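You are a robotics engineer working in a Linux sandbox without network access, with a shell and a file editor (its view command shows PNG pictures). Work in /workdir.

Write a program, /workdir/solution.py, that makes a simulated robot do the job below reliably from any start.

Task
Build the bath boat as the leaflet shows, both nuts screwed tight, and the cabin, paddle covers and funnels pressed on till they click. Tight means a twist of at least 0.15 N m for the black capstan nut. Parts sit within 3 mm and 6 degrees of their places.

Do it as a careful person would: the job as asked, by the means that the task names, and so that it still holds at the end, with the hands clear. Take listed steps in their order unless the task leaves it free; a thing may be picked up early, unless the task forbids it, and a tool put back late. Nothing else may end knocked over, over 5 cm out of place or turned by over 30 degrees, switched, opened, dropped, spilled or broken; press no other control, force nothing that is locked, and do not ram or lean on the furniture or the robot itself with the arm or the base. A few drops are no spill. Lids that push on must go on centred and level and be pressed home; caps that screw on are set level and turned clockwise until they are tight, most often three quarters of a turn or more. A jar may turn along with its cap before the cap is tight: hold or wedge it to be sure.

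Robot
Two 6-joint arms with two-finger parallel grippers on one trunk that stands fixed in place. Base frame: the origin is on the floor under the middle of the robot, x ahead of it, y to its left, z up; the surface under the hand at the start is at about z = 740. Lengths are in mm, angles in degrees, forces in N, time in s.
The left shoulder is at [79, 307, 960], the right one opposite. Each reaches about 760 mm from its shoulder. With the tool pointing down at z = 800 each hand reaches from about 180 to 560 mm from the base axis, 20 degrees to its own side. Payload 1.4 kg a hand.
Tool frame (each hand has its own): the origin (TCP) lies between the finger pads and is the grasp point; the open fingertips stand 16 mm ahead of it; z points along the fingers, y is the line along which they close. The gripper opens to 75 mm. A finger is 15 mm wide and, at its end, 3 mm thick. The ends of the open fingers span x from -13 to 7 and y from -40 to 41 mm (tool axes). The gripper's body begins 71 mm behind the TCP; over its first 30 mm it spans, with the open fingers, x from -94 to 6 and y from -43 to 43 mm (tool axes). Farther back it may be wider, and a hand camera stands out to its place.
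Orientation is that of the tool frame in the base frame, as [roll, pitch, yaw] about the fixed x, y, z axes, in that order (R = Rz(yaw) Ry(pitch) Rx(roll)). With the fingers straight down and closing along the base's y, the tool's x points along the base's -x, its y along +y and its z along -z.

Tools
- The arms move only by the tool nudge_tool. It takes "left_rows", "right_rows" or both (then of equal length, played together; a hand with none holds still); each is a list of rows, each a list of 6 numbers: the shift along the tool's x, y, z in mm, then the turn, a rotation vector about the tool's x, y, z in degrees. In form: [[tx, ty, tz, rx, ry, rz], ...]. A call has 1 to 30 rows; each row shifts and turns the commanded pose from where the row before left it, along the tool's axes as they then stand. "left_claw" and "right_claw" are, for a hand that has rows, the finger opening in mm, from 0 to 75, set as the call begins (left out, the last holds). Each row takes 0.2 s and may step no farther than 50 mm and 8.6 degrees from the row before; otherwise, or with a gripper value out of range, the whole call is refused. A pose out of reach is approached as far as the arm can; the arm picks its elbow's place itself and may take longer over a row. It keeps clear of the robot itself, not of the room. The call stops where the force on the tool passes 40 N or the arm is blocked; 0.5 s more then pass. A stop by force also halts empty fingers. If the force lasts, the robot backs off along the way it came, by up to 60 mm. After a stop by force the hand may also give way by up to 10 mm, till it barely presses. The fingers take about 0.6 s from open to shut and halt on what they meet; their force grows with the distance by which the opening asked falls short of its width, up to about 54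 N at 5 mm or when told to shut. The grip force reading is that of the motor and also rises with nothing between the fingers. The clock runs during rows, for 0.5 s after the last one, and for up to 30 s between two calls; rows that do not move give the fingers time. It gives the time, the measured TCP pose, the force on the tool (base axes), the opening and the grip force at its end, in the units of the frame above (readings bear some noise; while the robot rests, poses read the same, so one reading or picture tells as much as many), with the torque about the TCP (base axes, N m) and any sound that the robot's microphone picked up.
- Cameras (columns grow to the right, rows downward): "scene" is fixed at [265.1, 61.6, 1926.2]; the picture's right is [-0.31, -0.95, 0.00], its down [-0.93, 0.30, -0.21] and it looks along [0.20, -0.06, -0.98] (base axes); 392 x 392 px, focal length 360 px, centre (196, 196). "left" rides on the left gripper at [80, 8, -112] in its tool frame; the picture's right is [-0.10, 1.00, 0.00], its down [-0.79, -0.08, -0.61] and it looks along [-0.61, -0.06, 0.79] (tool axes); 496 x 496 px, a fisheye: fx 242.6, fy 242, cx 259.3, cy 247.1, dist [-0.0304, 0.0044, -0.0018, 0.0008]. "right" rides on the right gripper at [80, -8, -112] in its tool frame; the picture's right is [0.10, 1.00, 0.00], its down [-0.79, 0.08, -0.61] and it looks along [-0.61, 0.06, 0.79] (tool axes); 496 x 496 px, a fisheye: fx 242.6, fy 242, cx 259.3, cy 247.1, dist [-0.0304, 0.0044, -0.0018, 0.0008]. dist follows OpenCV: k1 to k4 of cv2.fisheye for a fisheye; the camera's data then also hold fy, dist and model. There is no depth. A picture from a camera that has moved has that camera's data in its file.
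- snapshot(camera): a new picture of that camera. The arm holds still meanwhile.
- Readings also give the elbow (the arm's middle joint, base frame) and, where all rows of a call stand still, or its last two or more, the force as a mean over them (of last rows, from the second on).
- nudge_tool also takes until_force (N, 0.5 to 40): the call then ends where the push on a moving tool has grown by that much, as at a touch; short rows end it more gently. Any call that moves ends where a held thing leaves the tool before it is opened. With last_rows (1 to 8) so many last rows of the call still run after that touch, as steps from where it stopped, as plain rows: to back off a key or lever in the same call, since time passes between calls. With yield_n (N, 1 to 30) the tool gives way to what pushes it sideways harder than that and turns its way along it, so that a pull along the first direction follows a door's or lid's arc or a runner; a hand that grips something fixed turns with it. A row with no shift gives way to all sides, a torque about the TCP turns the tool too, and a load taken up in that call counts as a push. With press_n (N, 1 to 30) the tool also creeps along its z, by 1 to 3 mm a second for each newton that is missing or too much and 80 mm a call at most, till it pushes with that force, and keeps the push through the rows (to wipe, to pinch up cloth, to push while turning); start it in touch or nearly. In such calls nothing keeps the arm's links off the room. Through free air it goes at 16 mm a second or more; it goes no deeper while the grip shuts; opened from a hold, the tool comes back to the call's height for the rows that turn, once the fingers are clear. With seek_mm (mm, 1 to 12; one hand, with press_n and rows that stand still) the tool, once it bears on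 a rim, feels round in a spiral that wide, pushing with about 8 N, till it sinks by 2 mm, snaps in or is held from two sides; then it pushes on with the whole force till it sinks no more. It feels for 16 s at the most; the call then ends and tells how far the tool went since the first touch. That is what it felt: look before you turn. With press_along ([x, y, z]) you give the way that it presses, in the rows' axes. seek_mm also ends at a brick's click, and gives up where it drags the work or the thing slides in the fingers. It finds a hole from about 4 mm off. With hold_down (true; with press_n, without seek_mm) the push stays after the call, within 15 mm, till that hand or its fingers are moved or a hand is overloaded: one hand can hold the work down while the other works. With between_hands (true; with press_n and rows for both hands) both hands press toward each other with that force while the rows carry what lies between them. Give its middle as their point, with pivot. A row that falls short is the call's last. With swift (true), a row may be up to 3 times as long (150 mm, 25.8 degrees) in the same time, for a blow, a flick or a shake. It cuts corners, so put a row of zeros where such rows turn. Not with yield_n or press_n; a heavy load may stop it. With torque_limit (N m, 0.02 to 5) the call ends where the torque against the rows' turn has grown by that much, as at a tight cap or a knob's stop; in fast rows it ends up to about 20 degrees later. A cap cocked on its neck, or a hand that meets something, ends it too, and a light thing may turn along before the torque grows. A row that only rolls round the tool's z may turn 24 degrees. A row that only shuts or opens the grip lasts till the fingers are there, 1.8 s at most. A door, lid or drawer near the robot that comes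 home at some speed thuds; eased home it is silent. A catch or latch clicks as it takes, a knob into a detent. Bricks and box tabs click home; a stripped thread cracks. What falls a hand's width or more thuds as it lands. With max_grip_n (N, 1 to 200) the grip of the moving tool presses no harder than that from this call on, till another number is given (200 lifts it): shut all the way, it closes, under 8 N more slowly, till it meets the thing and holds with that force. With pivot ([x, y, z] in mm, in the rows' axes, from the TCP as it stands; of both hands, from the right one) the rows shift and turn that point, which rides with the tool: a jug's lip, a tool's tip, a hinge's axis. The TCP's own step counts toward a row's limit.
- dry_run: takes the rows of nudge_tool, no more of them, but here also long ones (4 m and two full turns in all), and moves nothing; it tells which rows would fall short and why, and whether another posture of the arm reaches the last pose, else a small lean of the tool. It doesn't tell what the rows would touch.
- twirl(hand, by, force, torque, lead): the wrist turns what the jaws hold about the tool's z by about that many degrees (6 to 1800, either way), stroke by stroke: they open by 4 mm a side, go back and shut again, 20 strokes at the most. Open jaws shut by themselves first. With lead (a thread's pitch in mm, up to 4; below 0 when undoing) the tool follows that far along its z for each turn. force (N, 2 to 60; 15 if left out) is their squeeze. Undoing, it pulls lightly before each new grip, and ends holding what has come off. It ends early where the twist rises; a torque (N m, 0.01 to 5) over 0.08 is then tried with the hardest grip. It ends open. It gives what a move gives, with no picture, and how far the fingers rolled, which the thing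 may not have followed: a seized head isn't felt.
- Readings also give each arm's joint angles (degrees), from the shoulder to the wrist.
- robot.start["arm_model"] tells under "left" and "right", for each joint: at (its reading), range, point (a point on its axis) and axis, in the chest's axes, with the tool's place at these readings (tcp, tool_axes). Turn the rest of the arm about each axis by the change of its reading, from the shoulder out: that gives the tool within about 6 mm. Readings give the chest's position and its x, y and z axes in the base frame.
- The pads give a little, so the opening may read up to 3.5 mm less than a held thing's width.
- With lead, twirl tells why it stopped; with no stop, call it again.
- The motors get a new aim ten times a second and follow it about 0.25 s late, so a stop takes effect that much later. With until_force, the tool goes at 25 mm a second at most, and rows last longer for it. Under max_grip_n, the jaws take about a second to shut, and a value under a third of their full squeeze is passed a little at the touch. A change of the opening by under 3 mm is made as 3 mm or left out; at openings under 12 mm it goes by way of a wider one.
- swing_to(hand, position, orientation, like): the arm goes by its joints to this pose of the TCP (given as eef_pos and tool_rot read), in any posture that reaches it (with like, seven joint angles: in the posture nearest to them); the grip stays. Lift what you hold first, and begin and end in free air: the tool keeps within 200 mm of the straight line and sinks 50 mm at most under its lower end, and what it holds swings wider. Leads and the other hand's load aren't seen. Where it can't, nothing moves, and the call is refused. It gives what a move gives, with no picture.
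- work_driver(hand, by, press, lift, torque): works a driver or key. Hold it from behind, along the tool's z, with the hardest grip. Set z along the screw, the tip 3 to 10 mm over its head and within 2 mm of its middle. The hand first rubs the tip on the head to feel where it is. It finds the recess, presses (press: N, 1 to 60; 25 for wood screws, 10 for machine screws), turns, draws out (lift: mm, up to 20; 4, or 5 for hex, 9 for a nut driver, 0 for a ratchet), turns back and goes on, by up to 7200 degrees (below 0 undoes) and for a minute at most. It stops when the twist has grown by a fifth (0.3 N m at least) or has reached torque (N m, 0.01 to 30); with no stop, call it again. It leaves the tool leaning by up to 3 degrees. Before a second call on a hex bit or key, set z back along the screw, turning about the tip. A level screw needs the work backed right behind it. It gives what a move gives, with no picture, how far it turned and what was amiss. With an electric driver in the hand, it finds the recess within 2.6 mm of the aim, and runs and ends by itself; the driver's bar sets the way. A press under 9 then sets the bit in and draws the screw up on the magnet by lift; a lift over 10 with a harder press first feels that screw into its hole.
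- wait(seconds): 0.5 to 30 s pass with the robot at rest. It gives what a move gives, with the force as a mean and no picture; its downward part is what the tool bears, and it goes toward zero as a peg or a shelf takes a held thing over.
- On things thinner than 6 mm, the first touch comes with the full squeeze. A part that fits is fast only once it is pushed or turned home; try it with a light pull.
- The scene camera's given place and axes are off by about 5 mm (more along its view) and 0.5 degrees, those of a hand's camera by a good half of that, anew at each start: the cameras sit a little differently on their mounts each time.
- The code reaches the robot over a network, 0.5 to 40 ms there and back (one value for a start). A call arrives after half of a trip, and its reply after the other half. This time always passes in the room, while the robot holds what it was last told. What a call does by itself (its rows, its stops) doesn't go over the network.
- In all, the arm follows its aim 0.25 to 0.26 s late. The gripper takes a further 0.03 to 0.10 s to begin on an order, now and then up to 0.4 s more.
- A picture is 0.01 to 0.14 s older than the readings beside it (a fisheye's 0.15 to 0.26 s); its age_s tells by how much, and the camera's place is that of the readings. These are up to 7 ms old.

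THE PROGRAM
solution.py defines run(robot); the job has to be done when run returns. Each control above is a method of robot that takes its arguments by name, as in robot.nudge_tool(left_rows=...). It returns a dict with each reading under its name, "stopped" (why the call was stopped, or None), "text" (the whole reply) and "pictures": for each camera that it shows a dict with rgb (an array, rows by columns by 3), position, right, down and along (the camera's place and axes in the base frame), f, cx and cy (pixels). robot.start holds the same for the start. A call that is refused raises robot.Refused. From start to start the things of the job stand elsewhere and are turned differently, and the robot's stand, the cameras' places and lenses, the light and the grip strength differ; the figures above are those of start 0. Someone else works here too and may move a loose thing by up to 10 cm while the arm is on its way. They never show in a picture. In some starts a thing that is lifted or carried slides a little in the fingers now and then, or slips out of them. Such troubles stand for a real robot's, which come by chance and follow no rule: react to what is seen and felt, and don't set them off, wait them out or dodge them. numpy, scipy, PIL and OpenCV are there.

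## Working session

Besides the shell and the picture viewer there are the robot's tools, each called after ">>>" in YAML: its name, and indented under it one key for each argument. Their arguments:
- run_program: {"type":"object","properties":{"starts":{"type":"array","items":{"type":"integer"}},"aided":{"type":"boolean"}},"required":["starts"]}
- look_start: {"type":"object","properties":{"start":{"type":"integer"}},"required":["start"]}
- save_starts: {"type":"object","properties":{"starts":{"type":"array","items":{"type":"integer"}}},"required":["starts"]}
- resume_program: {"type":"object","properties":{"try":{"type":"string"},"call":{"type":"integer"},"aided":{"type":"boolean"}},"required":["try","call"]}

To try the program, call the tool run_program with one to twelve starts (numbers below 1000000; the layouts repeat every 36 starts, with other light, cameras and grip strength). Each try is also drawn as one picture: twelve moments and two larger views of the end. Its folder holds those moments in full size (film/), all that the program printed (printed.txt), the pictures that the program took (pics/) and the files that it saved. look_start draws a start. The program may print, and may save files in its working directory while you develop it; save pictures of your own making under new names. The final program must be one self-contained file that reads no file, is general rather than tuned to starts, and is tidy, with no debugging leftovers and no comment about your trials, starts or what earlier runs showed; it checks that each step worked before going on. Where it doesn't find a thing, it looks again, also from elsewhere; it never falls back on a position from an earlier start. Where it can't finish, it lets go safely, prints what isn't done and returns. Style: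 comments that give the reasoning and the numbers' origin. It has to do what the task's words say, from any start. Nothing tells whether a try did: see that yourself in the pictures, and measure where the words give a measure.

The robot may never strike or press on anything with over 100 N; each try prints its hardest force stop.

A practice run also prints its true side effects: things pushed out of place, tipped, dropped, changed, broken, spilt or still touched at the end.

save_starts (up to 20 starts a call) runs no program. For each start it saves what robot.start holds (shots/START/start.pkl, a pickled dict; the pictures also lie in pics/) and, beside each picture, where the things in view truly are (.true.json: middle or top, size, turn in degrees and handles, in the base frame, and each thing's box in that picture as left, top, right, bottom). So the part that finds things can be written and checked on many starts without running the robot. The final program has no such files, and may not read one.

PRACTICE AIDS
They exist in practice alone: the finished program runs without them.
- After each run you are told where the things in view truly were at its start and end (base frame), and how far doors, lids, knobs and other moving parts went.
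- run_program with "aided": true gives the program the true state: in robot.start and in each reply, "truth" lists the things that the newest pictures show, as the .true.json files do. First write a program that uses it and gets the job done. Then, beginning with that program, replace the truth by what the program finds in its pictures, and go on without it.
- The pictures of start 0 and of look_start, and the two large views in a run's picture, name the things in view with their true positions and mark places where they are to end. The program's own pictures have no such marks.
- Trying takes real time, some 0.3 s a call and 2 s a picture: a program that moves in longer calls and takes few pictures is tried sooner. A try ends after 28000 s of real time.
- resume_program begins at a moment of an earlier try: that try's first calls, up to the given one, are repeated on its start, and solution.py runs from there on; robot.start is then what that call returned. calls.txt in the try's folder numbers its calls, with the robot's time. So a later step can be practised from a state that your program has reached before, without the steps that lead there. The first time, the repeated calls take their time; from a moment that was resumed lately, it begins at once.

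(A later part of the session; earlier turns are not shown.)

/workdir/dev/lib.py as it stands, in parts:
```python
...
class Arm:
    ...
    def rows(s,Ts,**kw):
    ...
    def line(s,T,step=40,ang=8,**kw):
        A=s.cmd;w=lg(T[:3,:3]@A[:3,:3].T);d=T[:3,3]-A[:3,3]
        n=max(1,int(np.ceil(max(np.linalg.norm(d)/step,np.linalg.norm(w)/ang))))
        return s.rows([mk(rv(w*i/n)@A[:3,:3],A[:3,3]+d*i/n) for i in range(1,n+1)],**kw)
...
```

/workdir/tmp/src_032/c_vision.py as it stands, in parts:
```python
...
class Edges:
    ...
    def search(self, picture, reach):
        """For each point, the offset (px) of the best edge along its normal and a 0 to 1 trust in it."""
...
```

```bash
cd /workdir && cat src/d_arm.py; dev/lg 032_50 4 | cut -c1-170 | head -70
```

```text
from a_geometry import *

# ----------------------------------------------------------------------- arm
# Link lengths and joint ranges are those of robot.start["arm_model"]. The joints are yaw, shoulder,
# elbow, wrist pitch, wrist yaw and roll, with the right arm's signs for both arms.

UPPER_ARM, FOREARM, CRANK, WRIST = 264.0, 252.2, 13.76, 74.0
WRIST_TO_TCP = np.array([44.0, 0.0, 166.0])
DOWN = np.diag([-1.0, 1.0, -1.0])
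# Inside the ranges by some degrees; the elbow also keeps off straight, and off folding the hand onto the arm.
LOWEST, HIGHEST = np.array([-100, -40, 30, -85, 8, -115]), np.array([100, 112, 148, 85, 172, 115])
STIFFNESS = np.array([1.4, 1.4, 1.4, 0.175, 0.175, 0.175])   # N m per degree: the readings while pressing
DEAD_BAND = np.array([0.17, 0.75, 0.6, 0.65, 0.55, 0.35])   # degrees by which friction holds each joint back
RUN_UP = 0.7      # degrees of travel that take up a dead band even twice as wide
YAW_PLAY = 0.17   # degrees by which the arm trails its yaw motor, as the hand's camera shows


class Setback(Exception):
    """A step didn't come out as planned; the caller looks again and starts it anew."""


class OutOfReach(Setback):
    """No hand can work at that place on the boat, as the boat lies now."""


class Arm:
    """One arm. Joint readings are called q; pose() and the moves use true poses, by way of the calibration."""

    def __init__(self, robot, side):
        self.robot, self.side, self.sign = robot, side, 1 if side == 'left' else -1
        model, chest = robot.start['arm_model'][side], np.array(robot.start['chest position'])
        self.shoulder = chest + [model['point'][0][0], model['point'][0][1], model['point'][1][2]]
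        # Six joint offsets, then the sag of the links in degrees per 100 mm of lever; the World refines them.
        self.calibration = np.array([0, 0, 0, 0, 0, 0, 0.1, 0.3, 0.4, 0.8, 1.2])
        self.base = np.array([0, 0, 0, 0, -0.9, 0.0])   # the twist by which the whole arm stands off, at the shoulder
        self.parked = np.array([12.0 * self.sign, -8, 95, 80, 90, 0])
        self.wobble = np.zeros(6)   # what the calibration leaves unexplained at the present pose
        self.lag = np.array([[0.3, 0.7, 0.5, 0.55, 0.45, 0.3]] * 2)   # friction's dead band, backward and forward
        self.play, self.travelled = 0.0, 0.0
        self.clicks, self.clashes = 0, 0   # how often a click was heard, and how often the other arm was in the way
        self.held, self.pinch, self.span, self.planned = None, None, None, None
        self.aimed, self.failed = None, []   # the pose at which it works now, and those at which that went wrong
        self.q = self.inverse(self.read_pose(robot.start))
        self.read(robot.start)
        self.command = self.q
        picture = robot.start['pictures'][side]
        axes = Rotation.from_matrix(np.c_[picture['right'], picture['down'], picture['along']]).as_matrix()
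        self.mount = inv(self.read_pose(robot.start)) @ frame(axes, picture['position'])

    # ---- kinematics

    def chain(self, q):
        """The tool's pose, and a point on and the direction of each joint's axis."""
        Z, pitch = about(2, q[..., 0]), q[..., 1] + q[..., 2] + q[..., 3]
        points = [self.shoulder + 0 * Z[..., 0], self.shoulder + 20 * Z[..., 0]]
        for length, angle in ((UPPER_ARM, q[..., 1]), (FOREARM, q[..., 1] + q[..., 2] - CRANK), (WRIST, pitch)):
            points.append(points[-1] + length * (Z @ about(1, angle))[..., 2])
        wrist = Z @ about(1, pitch)
        R = wrist @ about(0, q[..., 4] - 90) @ about(2, q[..., 5])
        axes = [Z[..., 2], Z[..., 1], Z[..., 1], Z[..., 1], wrist[..., 0], R[..., 2]]
        return frame(R, points[-1] + R @ WRIST_TO_TCP), np.stack(points + points[-1:], -2), np.stack(axes, -2)

    def forward(self, q):
        return self.chain(q)[0]

    def inverse(self, T):
        """Joints for a pose or a stack of poses. Out of reach, the elbow comes out straight."""
        R = T[..., :3, :3]
        W = T[..., :3, 3] - R @ WRIST_TO_TCP - self.shoulder
        yaw = np.arctan2(W[..., 1], W[..., 0]) / RAD
        R = about(2, -yaw) @ R
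        pitch = np.arctan2(R[..., 0, 2], R[..., 2, 2]) % (2 * np.pi)
        out, up = np.hypot(W[..., 0], W[..., 1]) - 20 - WRIST * np.sin(pitch), W[..., 2] - WRIST * np.cos(pitch)
        bend = np.arccos(np.clip((out ** 2 + up ** 2 - UPPER_ARM ** 2 - FOREARM ** 2) / (2 * UPPER_ARM * FOREARM), -1, 1))
        shoulder = (np.arctan2(out, up) - np.arctan2(FOREARM * np.sin(bend), UPPER_ARM + FOREARM * np.cos(bend))) / RAD
        elbow = bend / RAD + CRANK
        return np.stack([yaw, shoulder, elbow, pitch / RAD - shoulder - elbow, 90 - np.arcsin(R[..., 1, 2].clip(-1, 1)) / RAD,
                         np.arctan2(R[..., 1, 0], R[..., 1, 1]) / RAD], -1)

    def jacobian(self, q, point=None):
        """The twist of the TCP (or of a point that rides with the tool) per degree of each joint."""
        T, points, axes = self.chain(q)
        return np.vstack([cross(axes, (T[:3, 3] if point is None else point) - points).T * RAD, axes.T])

    def error_terms(self, q):
        """The matrix that turns the calibration into true minus read joint angles."""
        T, points, axes = self.chain(q)
        hand = T[..., :3, 3] - T[..., :3, :3] @ [44.0, 0, 120]
        moments = -cross(axes, hand[..., None, :] - points)[..., 2] / 100
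        terms = np.zeros(q.shape + (11,))
        terms[..., :6] = np.eye(6)
        terms[..., 1, 7] = UPPER_ARM * np.sin(q[..., 1] * RAD) / 100
        for joint, column in ((1, 6), (2, 8), (3, 9), (4, 10)):
            terms[..., joint, column] = moments[..., joint]
        return terms

    def true_joints(self, q):
        return q + self.error_terms(q) @ self.calibration

    def footing(self):
        return twisted(shift(*self.shoulder), self.base) @ shift(*-self.shoulder)

    def pose_at(self, q):
        return self.footing() @ self.forward(self.true_joints(q))

    def joints_for(self, T):
        """The readings at which the tool truly is at T."""
        true = self.inverse(inv(self.footing()) @ T)
        q = true - self.error_terms(true) @ self.calibration
        return true - self.error_terms(q) @ self.calibration

    @staticmethod
    def margin(q):
        return np.minimum(q - LOWEST, HIGHEST - q).min(-1)

    def pose(self):
        return twisted(self.pose_at(self.q + self.play * np.eye(6)[0]), self.wobble)

    # ---- calls

    def read_pose(self, reply):
        return frame(Rotation.from_euler('xyz', reply[self.side + '_tool_rot'], degrees=True).as_matrix(),
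                     reply[self.side + '_eef_pos'])

    def listen(self, reply):
        self.clicks += any(word in str(reply.get('heard')) for word in ('snap', 'click'))

    def read(self, reply):
        q = self.inverse(self.read_pose(reply))
        self.play = np.clip(self.play - (q - self.q)[0], -YAW_PLAY, YAW_PLAY)
        self.travelled += np.abs(q - self.q).max()
        self.q, self.opening, self.reply = q, reply[self.side + '_grip_width'], reply
        self.listen(reply)
        self.force = np.array(reply.get(self.side + '_mean force', reply[self.side + '_force']))
        self.torque = reply[self.side + '_torque']

    def swing(self, q):
        """Go by the joints. This sets the commanded pose outright, so it also brings my copy of it in step."""
        T = self.forward(q)
        try:
            self.read(self.robot.swing_to(hand=self.side, position=T[:3, 3].tolist(),
                                          orientation=Rotation.from_matrix(T[:3, :3]).as_euler('xyz', degrees=True).tolist()))
        except self.robot.Refused:
            return
        self.command = self.q if self.reply['stopped'] else q

    def follow(self, path, claw=None, speed=1.0, rest=2, **options):
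        """Lead the command through a list of joint angles. Raises Setback if the robot cuts the call short.

        The arm trails by 0.25 s and a picture is as old again, so the last rows stand still.
        """
        steps = [self.command]
        for q in list(path) + list(path[-1:]) * rest:
            a, n = steps[-1], 1
            while True:
                part = a + (q - a) * np.linspace(0, 1, n + 1)[:, None]
                T = self.forward(part)
                far = np.linalg.norm(np.diff(T[:, :3, 3], axis=0), axis=1).max() / 48
                turned = np.arccos(np.clip(((T[1:, :3, :3] * T[:-1, :3, :3]).sum((1, 2)).min() - 1) / 2, -1, 1)) / RAD / 8.3
                if max(far, turned) <= speed:
                    break
                n = max(n + 1, int(n * max(far, turned) / speed))
            steps += list(part[1:])
        T = self.forward(np.array(steps))
        rows = [np.r_[D[:3, 3], rotvec(D)].tolist() for D in (inv(a) @ b for a, b in zip(T, T[1:]))]
        if claw is not None:
            options[self.side + '_claw'] = float(np.clip(claw, 0, 75))
        for i in range(0, len(rows), 30):
            try:
                self.read(self.robot.nudge_tool(**{self.side + '_rows': rows[i:i + 30]}, **options))
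            except self.robot.Refused as refusal:
                raise Setback(f'a move was refused ({refusal})')
            self.command = steps[min(i + 30, len(rows))]
            if self.reply['stopped']:
                self.command = self.q
                raise Setback(self.reply['stopped'])
            if 'as far as the arm can' in self.reply['text']:
                self.command, self.clashes = self.q, self.clashes + ('other arm' in self.reply['text'])
                self.swing(self.q)
                raise Setback('the arm fell short')
            if self.held and self.opening < 1.5:
                raise Setback(f'the {self.held.name} slipped out of the fingers')
        lead = self.command - self.q
        if np.abs(np.array(steps)[:, 0] - self.q[0]).max() > 2:   # after a long way the last direction decides
            self.play = -YAW_PLAY * np.clip(lead[0] / 0.15, -1, 1)

    def spring(self, q, force):
        """By how much the command must lead the joints for the fingertips to press straight down.

        A command that merely went deeper would push sideways as well, since the wrist is the softest.
        """
        return self.jacobian(q, apply(self.forward(q), (0, 0, 16)))[2] / RAD * -force / 1000 / STIFFNESS

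    def push(self, start, force):
        """Wind up to a force, from the command at which the tool touched."""
        self.follow(list(np.linspace(self.command, start + self.spring(self.q, force), 5)[1:]))

    def grip(self, opening, **options):
        self.follow([self.command], claw=opening, rest=1, **options)

    # ---- moves

    def aim(self, T):
        """Like joints_for, but allowing for the wobble and the yaw's play: for goals close by."""
        q = self.joints_for(twisted(T, -self.wobble))
        way = q[0] - self.q[0] - self.play
        q[0] -= self.play if abs(way) < 0.04 else -YAW_PLAY * np.sign(way)
        return q

    def step_to(self, T, point=None, slack=0.15, learn=True, **options):
        """One straight move. Each joint that has to move is led by its dead band; the others are left alone."""
        here = self.pose()
        twist = twist_to(here, T)
        n = int(max(np.linalg.norm(twist[:3]) / 12, np.linalg.norm(twist[3:]) / 4)) + 1
        path = [self.aim(twisted(here, twist * (i + 1) / n)) for i in range(n)]
        if learn and self.margin(np.array(path)).min() < -3:
            raise Setback('out of reach')
        worth = np.maximum(np.linalg.norm(self.jacobian(self.q, point)[:3], axis=0), 1.5)   # mm per degree
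        start, before, lead, commands = self.q, self.q, self.command - self.q, []
        for q in np.clip(path, LOWEST - 3, HIGHEST + 3):
            moves = np.abs(q - before) * worth > slack
            lead = np.where(moves, np.where(q > before, self.lag[1], -self.lag[0]), lead)
            before = np.where(moves, q, before)
            commands.append(before + lead)
        self.follow(commands, **options)
        if learn and self.force[2] < 3:   # unhindered, a joint that was told to move ends at the edge of its dead band
            for j in np.flatnonzero(before != start):
                way = int(lead[j] > 0)
                seen = (self.command - self.q)[j] * np.sign(lead[j])
                self.lag[way, j] = np.clip(0.25 * self.lag[way, j] + 0.75 * seen, 0.1, 1.5)

    def way_down(self, T, aside=(0, 0, 0)):
        """The way that each joint is to go in a stroke down onto T.

        Joints that have no part in the stroke are dragged all the same, so that they land alike each time.
        It then begins some mm off the vertical: as near to aside as may be.
        """
        q, above = self.joints_for(np.array([T, raised(T, 6)]))
        ways = np.where(np.abs(q - above) > 0.1, np.sign(q - above), list(product((1, -1), repeat=6)))
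        return ways[np.argmin(np.linalg.norm(RUN_UP * ways @ self.jacobian(q)[:2].T + aside[:2], axis=1))]

    def come_down(self, T, way, lead):
        """Rise, and come down onto T with every joint dragged along at the edge of its dead band.

        lead is by how much the command is expected to end ahead of the joints. Returns by how much it did.
        """
        q, above = (self.joints_for(twisted(raised(T, height), -self.wobble)) for height in (0, 6))
        q[0], above[0] = q[0] + YAW_PLAY * way[0], above[0] + YAW_PLAY * way[0]
        top = above + lead - way * (2 * DEAD_BAND + RUN_UP)
        self.follow([top] * 2 + list(np.linspace(top, above + lead, 4)[1:]) + list(np.linspace(above, q, 4)[1:] + lead))
        self.play = -YAW_PLAY * way[0]
        return self.command - self.q

    def go_on(self, drop, way):
        """Carry a stroke on downward. Joints that have no part in that get slack, so that they stay."""
        change = self.inverse(raised(self.forward(self.true_joints(self.q)), -drop)) - self.true_joints(self.q)
        slack = np.where(np.abs(change) < 0.1, -way * DEAD_BAND, 0)
        self.follow(list(self.command + slack + np.outer([1 / 3, 2 / 3, 1], change)))

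    def sweep(self, T, angle=0.0, force=0.0, **options):
        """Go straight to T, turning by an angle about the vertical on the way, and pressing down till the end."""
        start = self.pose()
        twist = twist_to(start, frame(rot(-angle * UP) @ T[:3, :3], T[:3, 3]))
        path = self.joints_for(np.array([
            twisted(twisted(start, k * twist - self.wobble), np.r_[0, 0, 0, k * angle * UP])
            for k in np.linspace(0, 1, int(max(abs(angle) / 7.5, np.linalg.norm(twist[:3]) / 6)) + 2)]))
        lead, commands = 0.0, [self.command] * (2 if 'claw' in options else 0)
        for before, q in zip(path, path[1:]):
            lead = np.where(np.abs(q - before) > 0.05, np.sign(q - before) * DEAD_BAND, lead)
            commands.append(q + lead + self.spring(q, force))
        self.follow(commands + [path[-1] + lead], rest=1, **options)

    def settle(self, T, tolerance=1.0, point=(0, 0, 10), turn_tolerance=1.0, tries=5):
        """Bring the tool to T, judged at a point given in the tool's frame, unless it comes to bear on something."""
        goal = apply(T, point)
        for _ in range(tries):
            here = self.pose()
            miss = apply(here, point) - goal
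            if (np.linalg.norm(miss * [1, 1, 0.6]) < tolerance
                    and np.linalg.norm(twist_to(here, T)[3:]) < turn_tolerance):
                return
            self.step_to(T, goal, slack=0.4 * tolerance)
            if self.force[2] > 8:
                return
== 4 ballast bar call 143
 pick ballast bar right at [379 -319] lean 0 w 17.6 skew 0 cost 0.1 call 143
 #146 see r bar 1.14/169
 #148 see r bar 1.07/194
 #152 see r bar 1.19/144
 held: span 17.8 pinch [-1.3 -0 7.3] planned [0 0 8] turned [-0.1 -0.5 0.5]
 insert ballast bar lean 0 call 152
 vantage 62 [12 706] 1.0 350 181
 #155 see r bar 1.19/132 hull 1.06/751
 #156 see l hull 1.14/478 bar! 0.00/19
 aside [-0 -8 0] [1 1 1 -1 1 -1]
 #158 see r bar 1.24/107 hull 1.15/829
 #159 see l hull 1.18/430 bar! 0.00/0
 hover [0 0] [-3.4 -0.4 -0.9] [-0.2 0.4 0.2] [-0.7 -0.9 0.8]
 #161 see r bar 1.13/127 hull 1.05/815
 #162 see l hull 1.20/449 bar! 0.00/0
 hover [0 0] [0.1 -0.2 3.8] [0.1 0.1 -0.2] [-0.2 -0.2 -0.5]
 down [0.1 0.3 -1.9] [0 -0.3 1.3]
 #165 see r bar 1.26/127 hull 1.02/832
 #166 see l hull 1.22/441 bar! 0.00/0
 hover [0 0.2] [-0.7 0.2 1.9] [0.3 -0.1 0] [-0.3 -0.4 -0.9]
 down [-1.7 -0.5 -0.6] [-0.3 -0.9 3.2]
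 #169 see r bar 1.18/128 hull 1.10/814
 #170 see l hull 1.20/445 bar! 0.00/0
 hover [0.2 0.2] [0.6 0.1 2.6] [0 -0.1 -0.1] [-0.3 -0.1 -0.5]
 down [0.9 0.6 -2.1] [-0.4 0.1 2]
 #173 see r bar 1.25/144 hull 1.14/817
 #174 see l hull 1.19/444 bar! 0.00/0
 hover [0 0.2] [0.4 2 2.9] [0.4 -0 -0.1] [0.2 -0.1 -0.8]
 #176 see r bar 1.21/127 hull 1.13/819
 #177 see l hull 1.20/444 bar! 0.00/0
 hover [0 0.2] [-0 1.2 3.5] [0.2 -0.3 -0] [0.1 -0.1 -0.5]
 down [-1.1 0.2 -0.7] [-0.1 -0.5 3.6]
 #180 see r bar 1.24/129 hull 1.05/812
 #181 see l hull 1.22/447 bar! 0.00/0
 hover [0 0] [0.7 0.5 3.4] [0.1 0 0] [-0.6 -0.3 -0.3]
 down [0.3 0.2 -2.8] [0.1 0 0.6]
 home [0.6 0.2 4.2] [-0.7 0.3 3.5]
 home [0.9 0 4.5] [-0.3 0.7 5.2]
 home [1.1 -0.4 4.7] [-0.7 0.8 7.8]
 #187 see r bar 1.18/114 hull 1.10/835
 #188 see l hull 1.19/425 bar! 0.00/0
 there [0.6 0.4 3.4] [0.1 -0.3 0] [1.3 0.2 2.3]
 #190 see r bar 1.20/140 hull 1.04/822
 #191 see l hull 1.20/436 bar! 0.00/0
 #193 see r bar 1.23/144 hull 1.00/810
 #194 see l hull 1.19/446 bar! 0.00/0
 hover [-0.2 -0.2] [-0.6 -1.2 3.8] [0.1 0.1 0.1] [0 -0.2 -0.6]
 down [-0.3 -1.1 -3.2] [0.2 0.6 2.6]
 home [-0.1 -1.1 2.7] [-0.2 0.1 2.9]
 home [0.1 -1.1 3] [-0.6 0.2 4.3]
 home [0.2 -1.2 4.4] [-0.6 0.7 8]
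 #200 see r bar 1.18/107 hull 1.16/833
 #201 see l hull 1.19/424 bar! 0.00/0
 there [0.1 -1.3 2.2] [-0.5 -0.2 0.2] [0.6 0.5 1.4]
 #205 see l hull 1.18/532 bar 1.32/56
 #206 see r hull 1.11/641 bar 1.31/173
 misfit 2 [0.2 -3.1 1.8 -5.4 -0.2 1]
 #209 see r hull 1.13/891 bar 1.31/174
 misfit 3 [0.1 -3.3 2.2 -5.6 -0.4 0.8]
 #211 see r hull 1.06/744 bar 1.30/154
 misfit 4 [-0.3 -3.4 2.5 -6.4 0.8 0.7]
 #214 see r hull 1.15/834 bar 1.41/162
 misfit 5 [0 -3.7 3.1 -7 0 0.7]
 SETBACK the ballast bar does not sit right
 pick ballast bar right at [382 -58] lean 7 w 17.6 skew 0 cost 0.1 call 217
 #219 see r bar 1.36/177
 #221 see r bar 1.27/190
 #225 see r bar 0.81/120
 held: span 17.8 pinch [1 0.2 8.7] planned [0 0 8] turned [-0.3 8.5 -0.5]
```

```bash
cd /workdir && dev/lg 032_50 4 "see " | cut -c1-150 | sed -n 40,140p; grep -n "bar\|Slot\|SLOTS" src/b_parts.py
```

```text
 hover [0 0] [2.2 1.5 1.6] [1.5 -0.5 -0.1] [0.1 -0.1 -0.6]
 hover [0 0] [0.9 0.1 1.5] [1 -0.4 -0] [0.2 0.2 -0.8]
 down [0.2 -0.2 0.7] [-0.4 -0.2 3.1]
 hover [0 0] [1 1 1.9] [0.6 -0.2 -0] [-0.4 -0.5 -0.5]
 hover [0 0] [0.3 0.6 3.1] [0.4 -0.1 0.1] [-0.1 -0.2 -0.3]
 down [-1.3 -0.6 -0.4] [-0.5 -0.5 2.6]
 hover [-0.2 0] [-0 1.2 1.8] [0.3 0 -0.1] [0 -0.3 -0.7]
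 down [0.3 1.7 -1] [0 -0 2.1]
 hover [0 -0.2] [-0.3 0.3 2.1] [-0 -0 -0.1] [-1.2 -0.7 -0.4]
 down [0.9 1.9 -0.3] [-0.1 0.3 1.9]
 hover [0 -0.2] [0.3 -0.2 1.4] [0.3 -0 0.1] [-0.3 -0.2 -0.5]
 down [-0.2 -0.5 -1.5] [-0.3 -0.4 1.2]
 hover [-0.2 -0.2] [-0.2 0 2.7] [0.4 0.1 -0.1] [-0.3 -0.2 -0.3]
 down [-1.3 -0.8 -0.8] [-0.2 -0.3 3.1]
 hover [-0.2 -0.5] [0.2 -0.3 3] [0.2 0.1 0] [0.2 -0.1 -0.6]
 down [-1 -0.6 -0.8] [-0.5 -0.8 2.5]
 hover [-0.5 -0.5] [0.1 -0.6 2.4] [0.1 0.1 0.2] [0.1 -0.3 -0.6]
 down [-1.1 -1.1 -0.6] [-0.2 -0.7 2.9]
 hover [-0.8 -0.2] [-2.1 -0.5 1.4] [-0.1 0.2 0.1] [-0.4 -0.6 -0.8]
 hover [-0.8 -0.2] [-0.5 -1.4 3] [-0.1 -0.1 -0.1] [-0.6 -0.6 -0.8]
 down [0.4 -0.3 -1.6] [0.4 0.5 2.8]
 hover [-1 0] [-0.6 0.1 4.3] [0.1 -0.1 -0] [0 -0.3 -0.5]
 down [-1.1 -0.2 -0.1] [0.6 0.4 4.5]
 hover [-1 -0.5] [0.7 -0.9 2.7] [0.2 -0 0.1] [-0.2 -0.1 -0.6]
 hover [-1 -0.5] [-1.7 -2 0] [-0.2 -0 -0.1] [-0.7 -1.2 -0.6]
 hover [-1 -0.5] [0.5 0.7 4] [0.4 -0.3 0.1] [0 0.3 -0.7]
 hover [-1 -0.5] [0.1 0.7 3.7] [-0.1 -0 0] [0 -0.2 -0.3]
 hover [-1 -0.5] [-0 -1 3.5] [0.1 -0.2 0.1] [0.2 -0.1 -0.6]
 down [-2.2 -2.6 -0.9] [-0.8 -1.3 2.9]
 hover [-1 -0.2] [-0.7 -0.5 2.5] [0.2 0.1 -0.2] [-0.1 -0.5 -0.3]
 down [-1.3 -0.1 -1.4] [-0 -0.5 2.4]
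 SETBACK the ballast bar does not go on
 put ballast bar at [268 44] lean 1 call 304
 pick ballast bar left at [269 45] lean 0 w 17.6 skew 0 cost 0.2 call 314
 SETBACK the ballast bar is not where it was
 find ballast bar call 320
 sightings ballast bar [(0.82, 323, 50, 749), (0.39, 157, -47, 750), (0.29, 151, -44, 749), (0.25, 158, -117, 
 found at [323 51 750] up [0 0 1] call 324
 pick ballast bar left at [323 51] lean 10 w 17.6 skew 0 cost 1.7 call 324
 held: span 17.7 pinch [-1.6 -0.1 10.9] planned [0 0 11] turned [0.1 -0 0.1]
 insert ballast bar lean 10 call 332
 vantage 61 [34 667] 1.0 324 160
 aside [-0 -8 0] [1 1 1 -1 1 -1]
 hover [0 0] [-3.8 2.2 1.9] [0.3 0.8 -0.4] [1.2 -0.8 4.7]
 hover [0 0] [-1.8 2.3 0.7] [0.2 0.6 0.1] [0.3 -0.1 1.8]
 hover [0 0] [-1.1 0.8 -0.2] [-0 0.2 -0.1] [-0 0.8 -0.5]
 hover [0 0] [0.2 1 1.7] [-0 0.1 0.1] [-0.2 0.2 -0.7]
 down [1.1 0.4 0.3] [-0.7 0.9 2.4]
 hover [0 0] [-2.2 0.2 0.3] [0.1 0.1 -0.1] [-0.2 0 -1.1]
 hover [0 0] [-1.4 -0.7 2] [-0.1 0 -0.1] [-0.8 0.9 -0.7]
 hover [0 0] [-1.1 0.7 1.3] [-0 0.1 -0.2] [0.2 -0.5 -0.3]
 hover [0 0] [1 -0.4 4.2] [-0.1 -0.1 0.1] [-0.5 0.6 -0.6]
 down [1.9 -0.9 0.2] [-0.1 0.5 2.4]
 hover [0 0] [0.2 -0.8 2.9] [-0 0 -0.2] [-0.7 0.3 -0.8]
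 down [1.6 -1.5 0.9] [0.6 -0.4 3.2]
 hover [0 0] [-0.2 0.2 2] [0.1 0.3 0.2] [0.2 -0.3 -0.8]
 down [0.9 -0.6 -0.7] [-0.6 0.6 0.7]
 hover [0 0] [0.3 -0.8 3.7] [-0.2 -0.2 -0.1] [-0.4 0 -0.5]
 down [1.4 -1.2 -0.7] [0.2 0 0.8]
 hover [0 0] [-1.1 0.2 1] [-0 0.1 0] [0.3 -0.3 -0.6]
 down [-1.1 0.7 0.4] [-0.4 0.8 2.5]
 hover [0 0] [0.4 -0.3 2.3] [-0.1 0 -0.1] [-0.1 0.1 -0.8]
 down [1.6 -1.5 -0.5] [-1.4 1.1 1.2]
 hover [-0.2 0] [-0.6 -0.9 3.2] [0.1 0.1 -0] [0 -0.6 -0.6]
 down [0.4 -1.6 0.2] [-0.3 0.3 2.9]
 hover [0 0.2] [-1.3 1.3 0.1] [0.3 0.3 0] [1 -0.9 1]
 hover [0 0.2] [0.8 0.9 3.8] [0 -0.1 0.2] [-0.4 0.6 -1.1]
 down [2.2 -0.2 -0.7] [-0.1 0.4 0.6]
 hover [-0.2 0] [-0.1 -1.1 3.7] [-0 -0.1 -0.4] [0.4 -0.3 -0.8]
 down [0.9 -1.5 -0.4] [-0.7 1.6 1.4]
 hover [0 0.2] [0.7 -0.1 4.3] [0 0.2 -0.1] [-0.7 0.3 -0.7]
 down [1.1 0 -0] [0.5 -0.2 1.9]
 hover [-0.2 0] [-0.6 -0.5 1.4] [-0.3 0.2 0.1] [0.7 -1.2 -0.9]
 down [0.4 -0.9 -0.7] [-1 1.6 0.9]
 hover [-0.2 0.2] [-0.7 0.6 0.5] [0.1 -0 -0.2] [0.5 -0.7 -1.2]
 down [-0.8 1.1 -1.1] [-0.2 -0 -0]
 SETBACK the ballast bar does not go on
 insert ballast bar lean 8 call 412
 vantage 43 [30 482] 1.0 329 200
 aside [-1.7 -7.8 0] [1 1 1 -1 1 1]
 hover [0 0] [-2.5 2.5 -0.3] [0.3 0.6 0.2] [-0.6 0.1 -0]
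 hover [0 0] [1.1 -0 2.8] [-0.1 -0.2 -0.2] [-0.8 0.7 -0.6]
 down [1.5 -0.8 1.3] [0.8 -0.5 4.3]
 hover [0 0] [-0.6 0.3 -2] [0.1 -0.1 -0] [0.1 -0.4 -1.1]
 down [-0.5 0.6 -2.4] [-0.9 0.6 -0.8]
 home [-0.8 1 -0.1] [-0.3 0.9 0.8]
 there [-0.8 0.2 0.1] [0.1 -0 -0.1] [-0.3 0.9 0.8]
 misfit 2 [-0.5 0.3 -0.4 -0.1 -0.3 -0.1]
 TRUE ballast bar [-0.5 -0.4 0.4] yaw 0.0 tilt 0 hull [383.0, -13.0, 770.0] -98.0
 cpu 31
48:def bar_shape():
186:        Thing('ballast bar', bar_shape(), [STEEL], [((0, 0, 15), Y, 17.6, 0), ((0, 0, 15), X, 50, 0.5)], folds=2),
192:class Slot:
205:SLOTS = (
206:    Slot('rudder', 'hull', shift(-166, 0, RIM - 34.6), 34.6),
207:    Slot('wheels', 'hull', shift(-10, 0, 30.8), 33),
208:    Slot('ballast bar', 'hull', shift(31, 0, 3.8), 6),
209:    Slot('deck', 'hull', shift(z=RIM), 20.3),
210:    Slot('first nut', 'hull', shift(POSTS[0], 0, RIM + DECK), 14.5),
211:    Slot('second nut', 'hull', shift(POSTS[1], 0, RIM + DECK), 14.5),
212:    Slot('cabin', 'deck', shift(-6, 0, DECK), 12, (11, 0, CABIN)),
213:    Slot('green cover', 'deck', shift(-10, -40.4, DECK), 8.7, (0, 10, 16.5)),
214:    Slot('red cover', 'deck', shift(-10, 40.4, DECK) @ turn(z=180), 8.7, (0, 10, 16.5)),
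215:    Slot('roof', 'cabin', shift(1, 0, CABIN), 19),
216:    Slot('first funnel', 'cabin', shift(PEGS[0], 0, CABIN + ROOF), 14, (0, 0, 42)),
217:    Slot('second funnel', 'cabin', shift(PEGS[1], 0, CABIN + ROOF), 14, (0, 0, 42)),
218:    Slot('wheelhouse', 'roof', shift(32, 0, ROOF), 11),
219:    Slot('life ring', 'deck', shift(-127, 0, DECK), 13),
220:    Slot('mast', 'deck', shift(112, 0, DECK), 14))
```

```bash
cd /workdir && cat > dev/hs.py <<'EOF'
import re,glob,sys,collections
for b in sys.argv[1:]:
    print(b)
    tab=collections.OrderedDict()
    runs=sorted(glob.glob(f'/workdir/runs/{b}_start*/printed.txt'),key=lambda p:int(p.split('start')[1].split('/')[0]))
    for p in runs:
        cur=None
        for l in open(p):
            m=re.match(r'== (\d+) (.*) call',l)
            if m: cur=m.group(2);tab.setdefault(cur,{})[p]=0
            elif l.strip().startswith('hover'): tab[cur][p]+=1
    print('%14s'%'',' '.join('%3s'%p.split('start')[1].split('/')[0] for p in runs))
    for k,v in tab.items():
        if sum(v.values()): print('%14s'%k,' '.join('%3s'%v.get(p,'-') for p in runs),' mean %.1f'%(sum(v.values())/len(v)))
EOF
python3 dev/hs.py 028 029 031 032; sed -n 15,60p src/b_parts.py
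```

```text
028
                 1   2   3   4   6   7   8  10
029
                 4   8   9  11  12  13  14  15
031
                 0   5  16  17  18  19  44  49
032
                37  38  39  42  43  45  46  47  48  50  51  52
FINGER = ((16, -5.9, 6.3, 2.7), (-11, -25.9, 6.6, 7.3), (-45.8, -46, 6.7, 21.5), (-57, -65, 9.5, 22.4))


def hull_shape():
    s = Shape(1.5).prism(PLAN, 0, RIM, BLUE).box(-184, -150, -6.6, 6.6, 26, RIM, BLUE).prism(INSIDE, 3.8, RIM, None)
    s.box(-178.3, -153.7, -2.7, 2.7, 26, RIM, None)
    s.box(-13.8, -6.2, 33, 37, 27.7, RIM, None).box(-13.8, -6.2, -37, -33, 27.7, RIM, None)
    s.box(2.7, 59.3, -12.3, 12.3, 3.8, 9.8, BLUE).box(5.2, 56.8, -9.8, 9.8, 3.8, 9.8, None)
    for x in POSTS:
        s.cylinder(x, 0, 6.9, 3.8, 38.9, BLUE).cylinder(x, 0, 3.8, 38.9, 60, BLUE)
    return s.finish()


def deck_shape():
    s = Shape(1.5).prism(PLAN, 0, DECK, BROWN).box(-48.4, 36.4, -15, 15, DECK, 17.6, BROWN)
    s.cylinder(-127, 0, 5.4, DECK, 20.7, BROWN)
    s.cylinder(112, 0, 7.4, DECK, 19.6, BROWN).cylinder(112, 0, 4.1, DECK, 19.6, None)
    for x, y, post in ((-25, 29.5, POSTS[0]), (5, 29.5, POSTS[1])):
        s.cylinder(x, y, 2.9, DECK, 14.2, BROWN).cylinder(x, -y, 2.9, DECK, 14.2, BROWN).cylinder(post, 0, 4.6, 0, DECK, None)
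    return s.finish()


def rudder_shape():
    return Shape().box(-11.5, 11.5, -1.4, 1.4, 0, 35.1, YELLOW).box(-13.5, 13.5, -6.4, 6.4, 35.1, 47, YELLOW).finish()


def wheels_shape():
    s = Shape().cylinder(0, 0, 3, -39, 39, ORANGE, turn(x=90)).cylinder(0, 0, 6.7, -13.8, 13.8, ORANGE, turn(x=90))
    for side in (90, -90):   # the paddles may stand at any angle, so the space they sweep has no set colour
        s.cylinder(0, 0, 23.5, 42.3, 54, GLARE, turn(x=side), False).cylinder(0, 0, 24, 39, 42.3, ORANGE, turn(x=side))
    return s.finish()


def bar_shape():
    return Shape().box(-24.6, 24.6, -8.6, 8.6, 0, 19.5, STEEL).finish()


def nut_shape():
    return Shape().cylinder(0, 0, 13, 0, 19, BLACK).cylinder(0, 0, 4, 0, 19, None).finish()


def cabin_shape():
    s = Shape().box(-47, 47, -19.5, 19.5, 0, CABIN, WHITE).box(-43.7, 43.7, -16.2, 16.2, 0, CABIN - 3, None)
    for x in PEGS:
        s.cylinder(x, 0, 3.8, CABIN, 53, WHITE)
    for x in range(-34, 35, 17):
```

```bash
cd /workdir && grep -n "==" runs/032_start50/printed.txt | head -5; sed -i 's/m=re.match(r.== (\\d+) (.\*) call.,l)/m=re.search(r"== (\\d+) (.*?) (call|t )",l)/' dev/hs.py; cat dev/lg; python3 dev/hs.py 028 029 031 032
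```

```text
#!/bin/bash
# lg RUN STEP [grep -v pattern]
awk -v s="$2" '/^== /{on=($2==s)} on' /workdir/runs/${1/_/_start}/log.txt | grep -Ev "${3:-ZZZ}" | sed -E 's/ +/ /g; s/\[ /[/g; s/ \]/]/g; s/([0-9])\.([] ])/\1\2/g' | cut -c1-${W:-110}
028
                 1   2   3   4   6   7   8  10
029
                 4   8   9  11  12  13  14  15
031
                 0   5  16  17  18  19  44  49
032
                37  38  39  42  43  45  46  47  48  50  51  52
```

```bash
cd /workdir && sed -i 's/printed.txt/log.txt/' dev/hs.py; python3 dev/hs.py 028 029 031 032
```

```text
028
                 1   2   3   4   6   7   8  10
        rudder   2   3   2   1   2   5   1   2  mean 2.2
        wheels   1   2   1   3   2   1   2   3  mean 1.9
   ballast bar   7   1   6   4   3  12  10  61  mean 13.0
          deck   2   2   2   4   3   2   2   4  mean 2.6
     first nut   1   3   2   2   2   4   2   2  mean 2.2
    second nut   1   2   2   2   6   1   8   4  mean 3.2
         cabin   1   4   3   1   2   1   1   3  mean 2.0
   green cover   3   7   2   1   1   1   1   2  mean 2.2
     red cover   4  31   4  31   4  14   2   5  mean 11.9
          roof   1   1   1   3   2   1   -   2  mean 1.6
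  first funnel   1   3   2   2   1   1   -   3  mean 1.9
 second funnel   3   1   3   1   1   2   -   1  mean 1.7
    wheelhouse   3   2   1   5   1   1   -   1  mean 2.0
     life ring   2   1   1   3  23   3   -   3  mean 5.1
          mast   1   2   1   1   2   1   -   1  mean 1.3
029
                 4   8   9  11  12  13  14  15
        rudder   3   4   2   2   1   3   1   7  mean 2.9
        wheels   2   2   2   1   1   1   2   1  mean 1.5
   ballast bar   3   2   7   2   9  24   2   9  mean 7.2
          deck   2   3   2   2   2   2   2   2  mean 2.1
     first nut   2   2   2   7   2   1   1  16  mean 4.1
    second nut   2   4   1   6   4  13  22   2  mean 6.8
         cabin   2   0   2   2   2   2   3   2  mean 1.9
   green cover   2  11   1   3   1   1   1  11  mean 3.9
     red cover   2   2   2   3  12   0   2   3  mean 3.2
          roof   2   0   1   1   2   -   1   8  mean 2.1
  first funnel   2   0   5   1   4   -   3   1  mean 2.3
 second funnel   4   0   6   8   9   -   7   1  mean 5.0
    wheelhouse   2   0   1   1   1   -   2   3  mean 1.4
     life ring   2   2  41   1   1   -   2  23  mean 10.3
          mast   1   0   2   1   4   -   3   2  mean 1.9
031
                 0   5  16  17  18  19  44  49
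        rudder   1   3   3   1   1   5   4   3  mean 2.6
        wheels   4   1   2   2   1   1   2   3  mean 2.0
   ballast bar   3   1   4   8  10   4   5  10  mean 5.6
          deck   3   2   1   2   2   3   2   2  mean 2.1
     first nut   1   1   1   2   1   1   3   5  mean 1.9
    second nut   3   2   2   1   1   2   3  12  mean 3.2
         cabin   2   1   2   1   1   3   2   3  mean 1.9
   green cover   5  26  14   2   1   3   7  14  mean 9.0
     red cover   4   4   8   3   5   1   4   2  mean 3.9
          roof   3   5   2   2   2   1   3   1  mean 2.4
  first funnel   1   4   0   3   3   2   1   2  mean 2.0
 second funnel  14   9   3   9   1   3   2   3  mean 5.5
    wheelhouse   4   1   1   2   1   1   2   1  mean 1.6
     life ring   2   1   1   2   1   3   2   4  mean 2.0
          mast   5   2   6   1   2   4   2   4  mean 3.2
032
                37  38  39  42  43  45  46  47  48  50  51  52
        rudder   3   4   2   3   1   4   2   1   3   2   5   1  mean 2.6
        wheels   1   2   2   1   1   2   2   1   1   3   2   3  mean 1.8
   ballast bar   2  24  28   3   3   7   3  13  25  51   4  36  mean 16.6
          deck   2   2   9   2   2   2   2   3   2   3   2   1  mean 2.7
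     first nut   1   3   2   4   2   1   3   1   2   1   1   2  mean 1.9
    second nut   1   4   3   4   2   3   2   8   2   5   5  11  mean 4.2
         cabin   1   1   1   1   2   1   1   2   1   1   2   4  mean 1.5
   green cover   2   2   5  10   2   3   2   2   1  85   9   1  mean 10.3
     red cover   5   3  25   5  12   1   5   1   5   1  24   3  mean 7.5
          roof   1   1   2   1   4   1   2   3   4   -   2   2  mean 2.1
  first funnel   1   2   1   1   1   1   4   4   1   -   2   1  mean 1.7
 second funnel   2   1   3   3   1   5   0   6   1   -   1   2  mean 2.3
    wheelhouse   2   2   1   3   2   3   2   4   1   -   4   2  mean 2.4
     life ring   2   2   1   1   1   1   2   2   2   -   1   0  mean 1.4
          mast   1   1   2   1   1   1   3   1   1   -   1   -  mean 1.3
```

```bash
cd /workdir && cat > dev/hp.py <<'EOF'
import re,glob,sys,collections,numpy as np,cv2
def vecs(l): return [np.array(v.split(),float) for v in re.findall(r'\[([^\]]*)\]',l)]
def data(name,batches):
    out=[]
    for b in batches:
        for p in sorted(glob.glob(f'/workdir/runs/{b}_start*/log.txt')):
            cur=None;rows=[];side=None;yaw=None;n=0
            for l in open(p):
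                m=re.search(r"== (\d+) (.*?) call",l)
                if m: cur=m.group(2);continue
                if cur!=name: continue
                s=l.strip()
                if s.startswith('pick'): side='left' if ' left ' in s else 'right'
                if s.startswith('insert'): n+=1
                if s.startswith('hover'):
                    v=vecs(s);rows.append(dict(run=p.split('/')[-2],n=n,side=side,h=v[1],rot=v[2],f0=v[3],d=None,ok=False,t=None))
                if s.startswith('down'): v=vecs(s);rows[-1].update(d=v[0],f=v[1])
                if s.startswith('there'): v=vecs(s);rows[-1].update(t=v[0],ok=True)
                if s.startswith('TRUE'): yaw=float(s.split()[-1]);true=vecs(s.split('yaw')[0])[0]
            for r in rows: r['yaw']=yaw if yaw is not None else -90
            out+=rows
    return out
if __name__=='__main__':
    D=data(sys.argv[1],sys.argv[2:])
    im=np.full((500,1000,3),255,np.uint8)
    for k,side in enumerate(('left','right')):
        for g in range(-4,5):
            cv2.line(im,(k*500+250+g*60,0),(k*500+250+g*60,500),(200,200,200) if g else (0,0,0));cv2.line(im,(k*500,250+g*60),(k*500+500,250+g*60),(200,200,200) if g else (0,0,0))
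        for r in D:
            if r['side']!=side or (r['d'] is None and not r['ok']): continue
            a=np.radians(-r['yaw']);R=np.array([[np.cos(a),-np.sin(a)],[np.sin(a),np.cos(a)]])
            x,y=R@r['h'][:2]
            good=r['ok'] and r['t'][2]<(1.5 if 'bar' in sys.argv[1] else 4.5)
            cv2.circle(im,(int(k*500+250+60*x),int(250-60*y)),5,(0,160,0) if good else (255,0,0) if r['ok'] else (0,0,255),-1 if r['ok'] else 1)
    cv2.imwrite('/workdir/tmp/m.png',im)
    print(len(D),sum(r['d'] is not None for r in D),sum(r['ok'] for r in D),sorted(set(round(r['yaw']) for r in D)))
EOF
python3 dev/hp.py "ballast bar" 027 028 029 031 032
```

```text
410 253 53 [-109, -108, -104, -101, -100, -98, -97, -95, -90, -85, -84, 79, 84, 85, 86, 90, 91, 92, 120]
```

View /workdir/tmp/m.png

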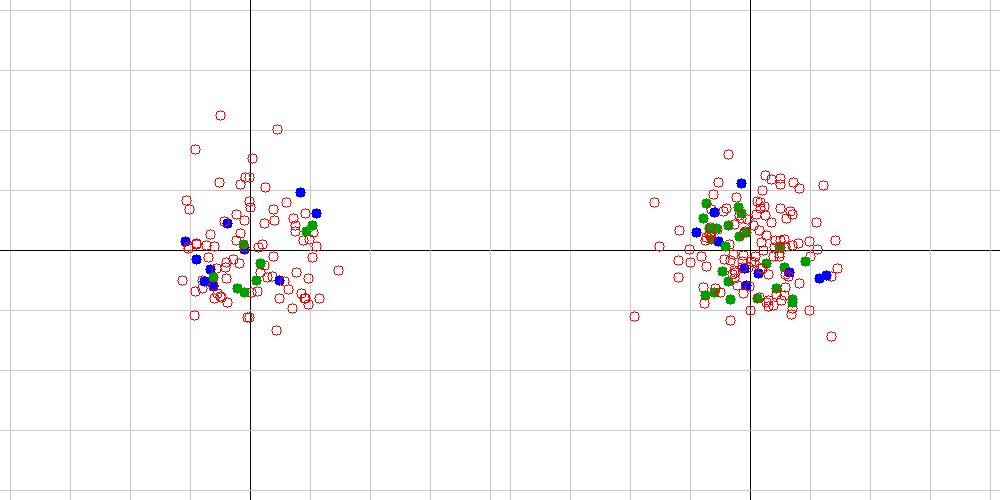

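```bash
cd /workdir && dev/lg 032_50 9 "see " | grep -v "^ down" | awk '/hover/{c++; if(c>4) next} !/hover/{c=0} {print}' | cut -c1-120 | head -90; sed -n 60,85p src/b_parts.py; sed -n 175,204p src/b_parts.py
```

```text
== 9 green cover call 782
 pick green cover left at [359 180] lean 20 w 56.0 skew 0 cost 5.0 call 782
 held: span 55.2 pinch [4 -0.1 11.7] planned [0 0 11] turned [0 -0.3 -0.3]
 put green cover at [412 284] lean 20 call 793
 pick green cover left at [414 284] lean 20 w 56.0 skew 0 cost 4.0 call 802
 held: span 55.6 pinch [-2.4 -0.3 9.2] planned [0 0 11] turned [0.1 0.2 -0]
 insert green cover lean 20 call 812
 vantage 80 [195 495] 0.81 219 94
 aside [-8 0 0] [1 1 1 -1 1 -1]
 hover [0 0] [-1.1 0.3 3.4] [-0 -0.1 -0] [0.1 0 1.2]
 hover [0 0] [-0.1 1 1.2] [0.4 -0.2 0] [0.4 -0.3 0.6]
 hover [0 0] [0.6 -0 2.3] [-0 0.2 0.1] [-0.3 0.4 0.4]
 hover [0 0] [-0.8 -1.1 3.7] [-0 -0.2 0.2] [0 -0.4 0.6]
 SETBACK the green cover does not go on
 insert green cover lean 19 call 898
 vantage 80 [82 445] 0.94 226 170
 aside [-8 0 0] [1 1 1 -1 1 -1]
 SETBACK something is in the way of the green cover
 put green cover at [292 152] lean 18 call 906
 pick green cover right at [292 153] lean 20 w 56.0 skew 0 cost 4.4 call 914
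 held: span 55.2 pinch [0.8 0 10] planned [0 0 11] turned [0.3 1.6 -0.2]
 insert green cover lean 22 call 924
 vantage 80 [187 276] 0.7 248 156
 aside [-8 0 0] [-1 1 1 -1 -1 1]
 SETBACK something is in the way of the green cover
 insert green cover lean 22 call 932
 vantage 80 [148 249] 0.8 281 150
 aside [-8 0 0] [-1 1 1 -1 -1 1]
 SETBACK something is in the way of the green cover
 insert green cover lean 20 call 940
 vantage 80 [193 269] 0.7 249 156
 aside [-8 0 0] [-1 1 1 -1 -1 1]
 SETBACK something is in the way of the green cover
 put green cover at [292 152] lean 18 call 948
 pick green cover left at [292 152] lean 20 w 56.0 skew 0 cost 10.7 call 958
 held: span 55.2 pinch [-0.1 -0.2 11.2] planned [0 0 11] turned [0 -0.3 -0.1]
 insert green cover lean 20 call 969
 vantage 80 [92 441] 0.94 226 170
 aside [-8 -0.8 0] [1 1 1 -1 1 -1]
 hover [0 0] [-0.9 0.5 2.7] [0.2 -0.1 0] [-0.5 -0 0.8]
 hover [0 0] [-0.6 -0.5 3.1] [0.1 -0 0.1] [0.3 -0.5 0.4]
 hover [0 0] [1.5 0.4 3.1] [-0 0.2 -0] [-0.1 -0.3 0.6]
 hover [0 0] [-0.9 -0 2.3] [-0.1 0 -0.4] [0.5 -0.3 0.6]
 SETBACK the green cover does not go on
 insert green cover lean 19 call 1053
 vantage 80 [90 441] 0.94 226 170
 aside [-8 0 0] [1 1 1 -1 1 -1]
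 hover [0 0] [-1.4 0.7 2.5] [0.1 -0 0.2] [-0.4 -0.1 0.8]
 hover [0 0] [0.7 0.5 3.3] [-0 -0.2 -0] [-0.9 0.7 0.8]
 hover [0 0] [-0.2 -0.6 4.3] [-0.1 0.1 -0.2] [-0.6 0.3 0.7]
 hover [0 0] [-0.2 -0.6 4.2] [-0.1 0.1 0] [-0.2 -0.1 0.9]
 SETBACK the green cover does not go on
 put green cover at [268 -148] lean 19 call 1137
 pick green cover left at [269 -149] lean 50 w 56.0 skew 0 cost 12.5 call 1146
 held: span 55.2 pinch [0.6 -0.1 7.8] planned [0 0 8] turned [0.1 -0.9 -0.3]
 insert green cover lean 49 call 1156
 vantage 80 [137 627] 1.0 227 170
 aside [-8 0 0] [1 1 1 -1 1 -1]
 hover [0 0] [-0.8 2.5 1.5] [0.2 0.4 -0] [-0.3 -0 0.7]
 hover [0 0] [-0.7 -1.3 3.5] [0.1 -0 -0] [-0.5 0.2 1]
 hover [0 0] [0.2 -1.5 5.1] [-0.2 0.3 -0] [0.1 -0.4 1.1]
 hover [0 0] [-0.3 -0 3.2] [0.1 0 0.1] [-0.2 -0.3 1.1]
 SETBACK the green cover does not go on
 insert green cover lean 49 call 1235
 vantage 80 [151 600] 1.0 228 170
 aside [-8 -0.8 0] [1 1 1 -1 1 -1]
 hover [0 0] [-0.9 2.9 1.3] [0.3 0.3 -0.1] [-0.4 -0.8 0.9]
 hover [0 0] [-0.8 -0.8 3.6] [-0 0.1 0.2] [-0 -0.7 0.6]
 hover [0 0] [0.4 0.1 2.8] [-0 0.1 0.2] [-0.1 -0.3 0.7]
 hover [-0.2 0] [-0.5 0.6 3.3] [0.1 -0.1 0.1] [-0.4 0.2 1]
 home [0.4 -0.2 2.4] [-0.3 0.2 1.7]
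 there [0.2 -0.5 2.7] [-0 -0.1 -0.1] [-0.3 0.2 1.7]
 misfit 2 [-0.3 -0.1 1.5 -0.3 -0.3 -0.4]
 pushed right 10 [-0.4 5.5 0.7] [-0.8 -0.1 15.5]
 pushed right 18 [-0.5 4.7 -0.2] [-1.4 0.3 20.6]
 #1278 {'heard': 'snap'}
 pushed right 25 [-2.7 2.7 -3.8] [-1.9 -0.2 27.7]
 TRUE green cover [-0.6 -0.4 0.5] yaw 0.0 tilt 0 hull [419.0, -18.0, 770.0] -92.0
 cpu 82
    for x in range(-34, 35, 17):
        for side in (90, -90):
            s.cylinder(0, 0, 3.7, 19.5, 19.8, PANE, shift(x, 0, 23) @ turn(x=side))
    return s.finish()


def cover_shape(colour):
    arch = [(-31, 0), (-25.7, 11), (-11.9, 18.1), (11.9, 18.1), (25.7, 11), (31, 0)]
    return Shape().box(-28, 28, 3.6, 18.3, 0, 16.5, colour).prism(arch, 18.25, -3.6, colour, turn(x=90)).finish()


def roof_shape():
    s = Shape().box(-53, 53, -24, 24, 0, ROOF, TEAL).box(21.9, 42.1, -10.1, 10.1, ROOF, 15.7, TEAL)
    for x in PEGS:
        s.cylinder(x - 1, 0, 4.6, 0, ROOF, None)
    return s.finish()


def funnel_shape():
    return Shape().cylinder(0, 0, 10.5, 0, 32.3, YELLOW).cylinder(0, 0, 10.5, 32.3, 42, BLACK).cylinder(0, 0, 4.3, 0, 42, None).finish()


def wheelhouse_shape():
    s = Shape().box(-14, 14, -14, 14, 0, 25.5, CREAM).box(-15.5, 15.5, -15.5, 15.5, 25.5, 28, CREAM)
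    for angle in range(0, 360, 90):
        s.box(14, 14.3, -9, 9, 12.2, 21.1, PANE, turn(z=angle))
        Thing('green cover', cover_shape(GREEN), [GREEN], *cover),
        Thing('red cover', cover_shape(RED), [RED], *cover),
        # On its back the roof rests on its block and its aft edge. Stood nearly on end, it falls right side up.
        Thing('roof', roof_shape(), [TEAL], [((31.6, 0, 12), axis, 20.2, 0) for axis in (X, Y)] + [((42, 0, 2.5), Y, 48, 2)],
              tumbles=[turn(y=188), turn(y=-82)]),
        Thing('first nut', *nut),
        Thing('second nut', *nut),
        Thing('first funnel', *funnel),
        Thing('second funnel', *funnel),
        Thing('life ring', ring_shape(), [RED], [((0, 0, 5.1), X, 35, 0)], folds=0),
        Thing('mast', mast_shape(), [PURPLE], [((0, 0, 51.3), X, 16, 0)], [turn(x=85)], folds=0, perch=8),
        Thing('ballast bar', bar_shape(), [STEEL], [((0, 0, 15), Y, 17.6, 0), ((0, 0, 15), X, 50, 0.5)], folds=2),
        Thing('wheelhouse', wheelhouse_shape(), [CREAM], [((0, 0, 25), X, 31, 0), ((0, 0, 8), X, 28, 2)],
              tumbles=[turn(x=87), keel_up], folds=4),
        Thing('holder', holder_shape())]


class Slot:
    """Where a part belongs: its pose on the part below, and how far it slides down to get there.

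    A part that clicks has a spot to press on, right over what it clicks onto.
    """

    def __init__(self, part, base, T, depth, spot=None):
        self.part, self.base, self.T, self.depth, self.spot = part, base, T, depth, spot
        self.screws = 'nut' in part
        self.rest = 7.5 if self.screws else 2 if spot else 0   # the last of the way, which takes turning or pressing


# The leaflet's steps, in its order.
```

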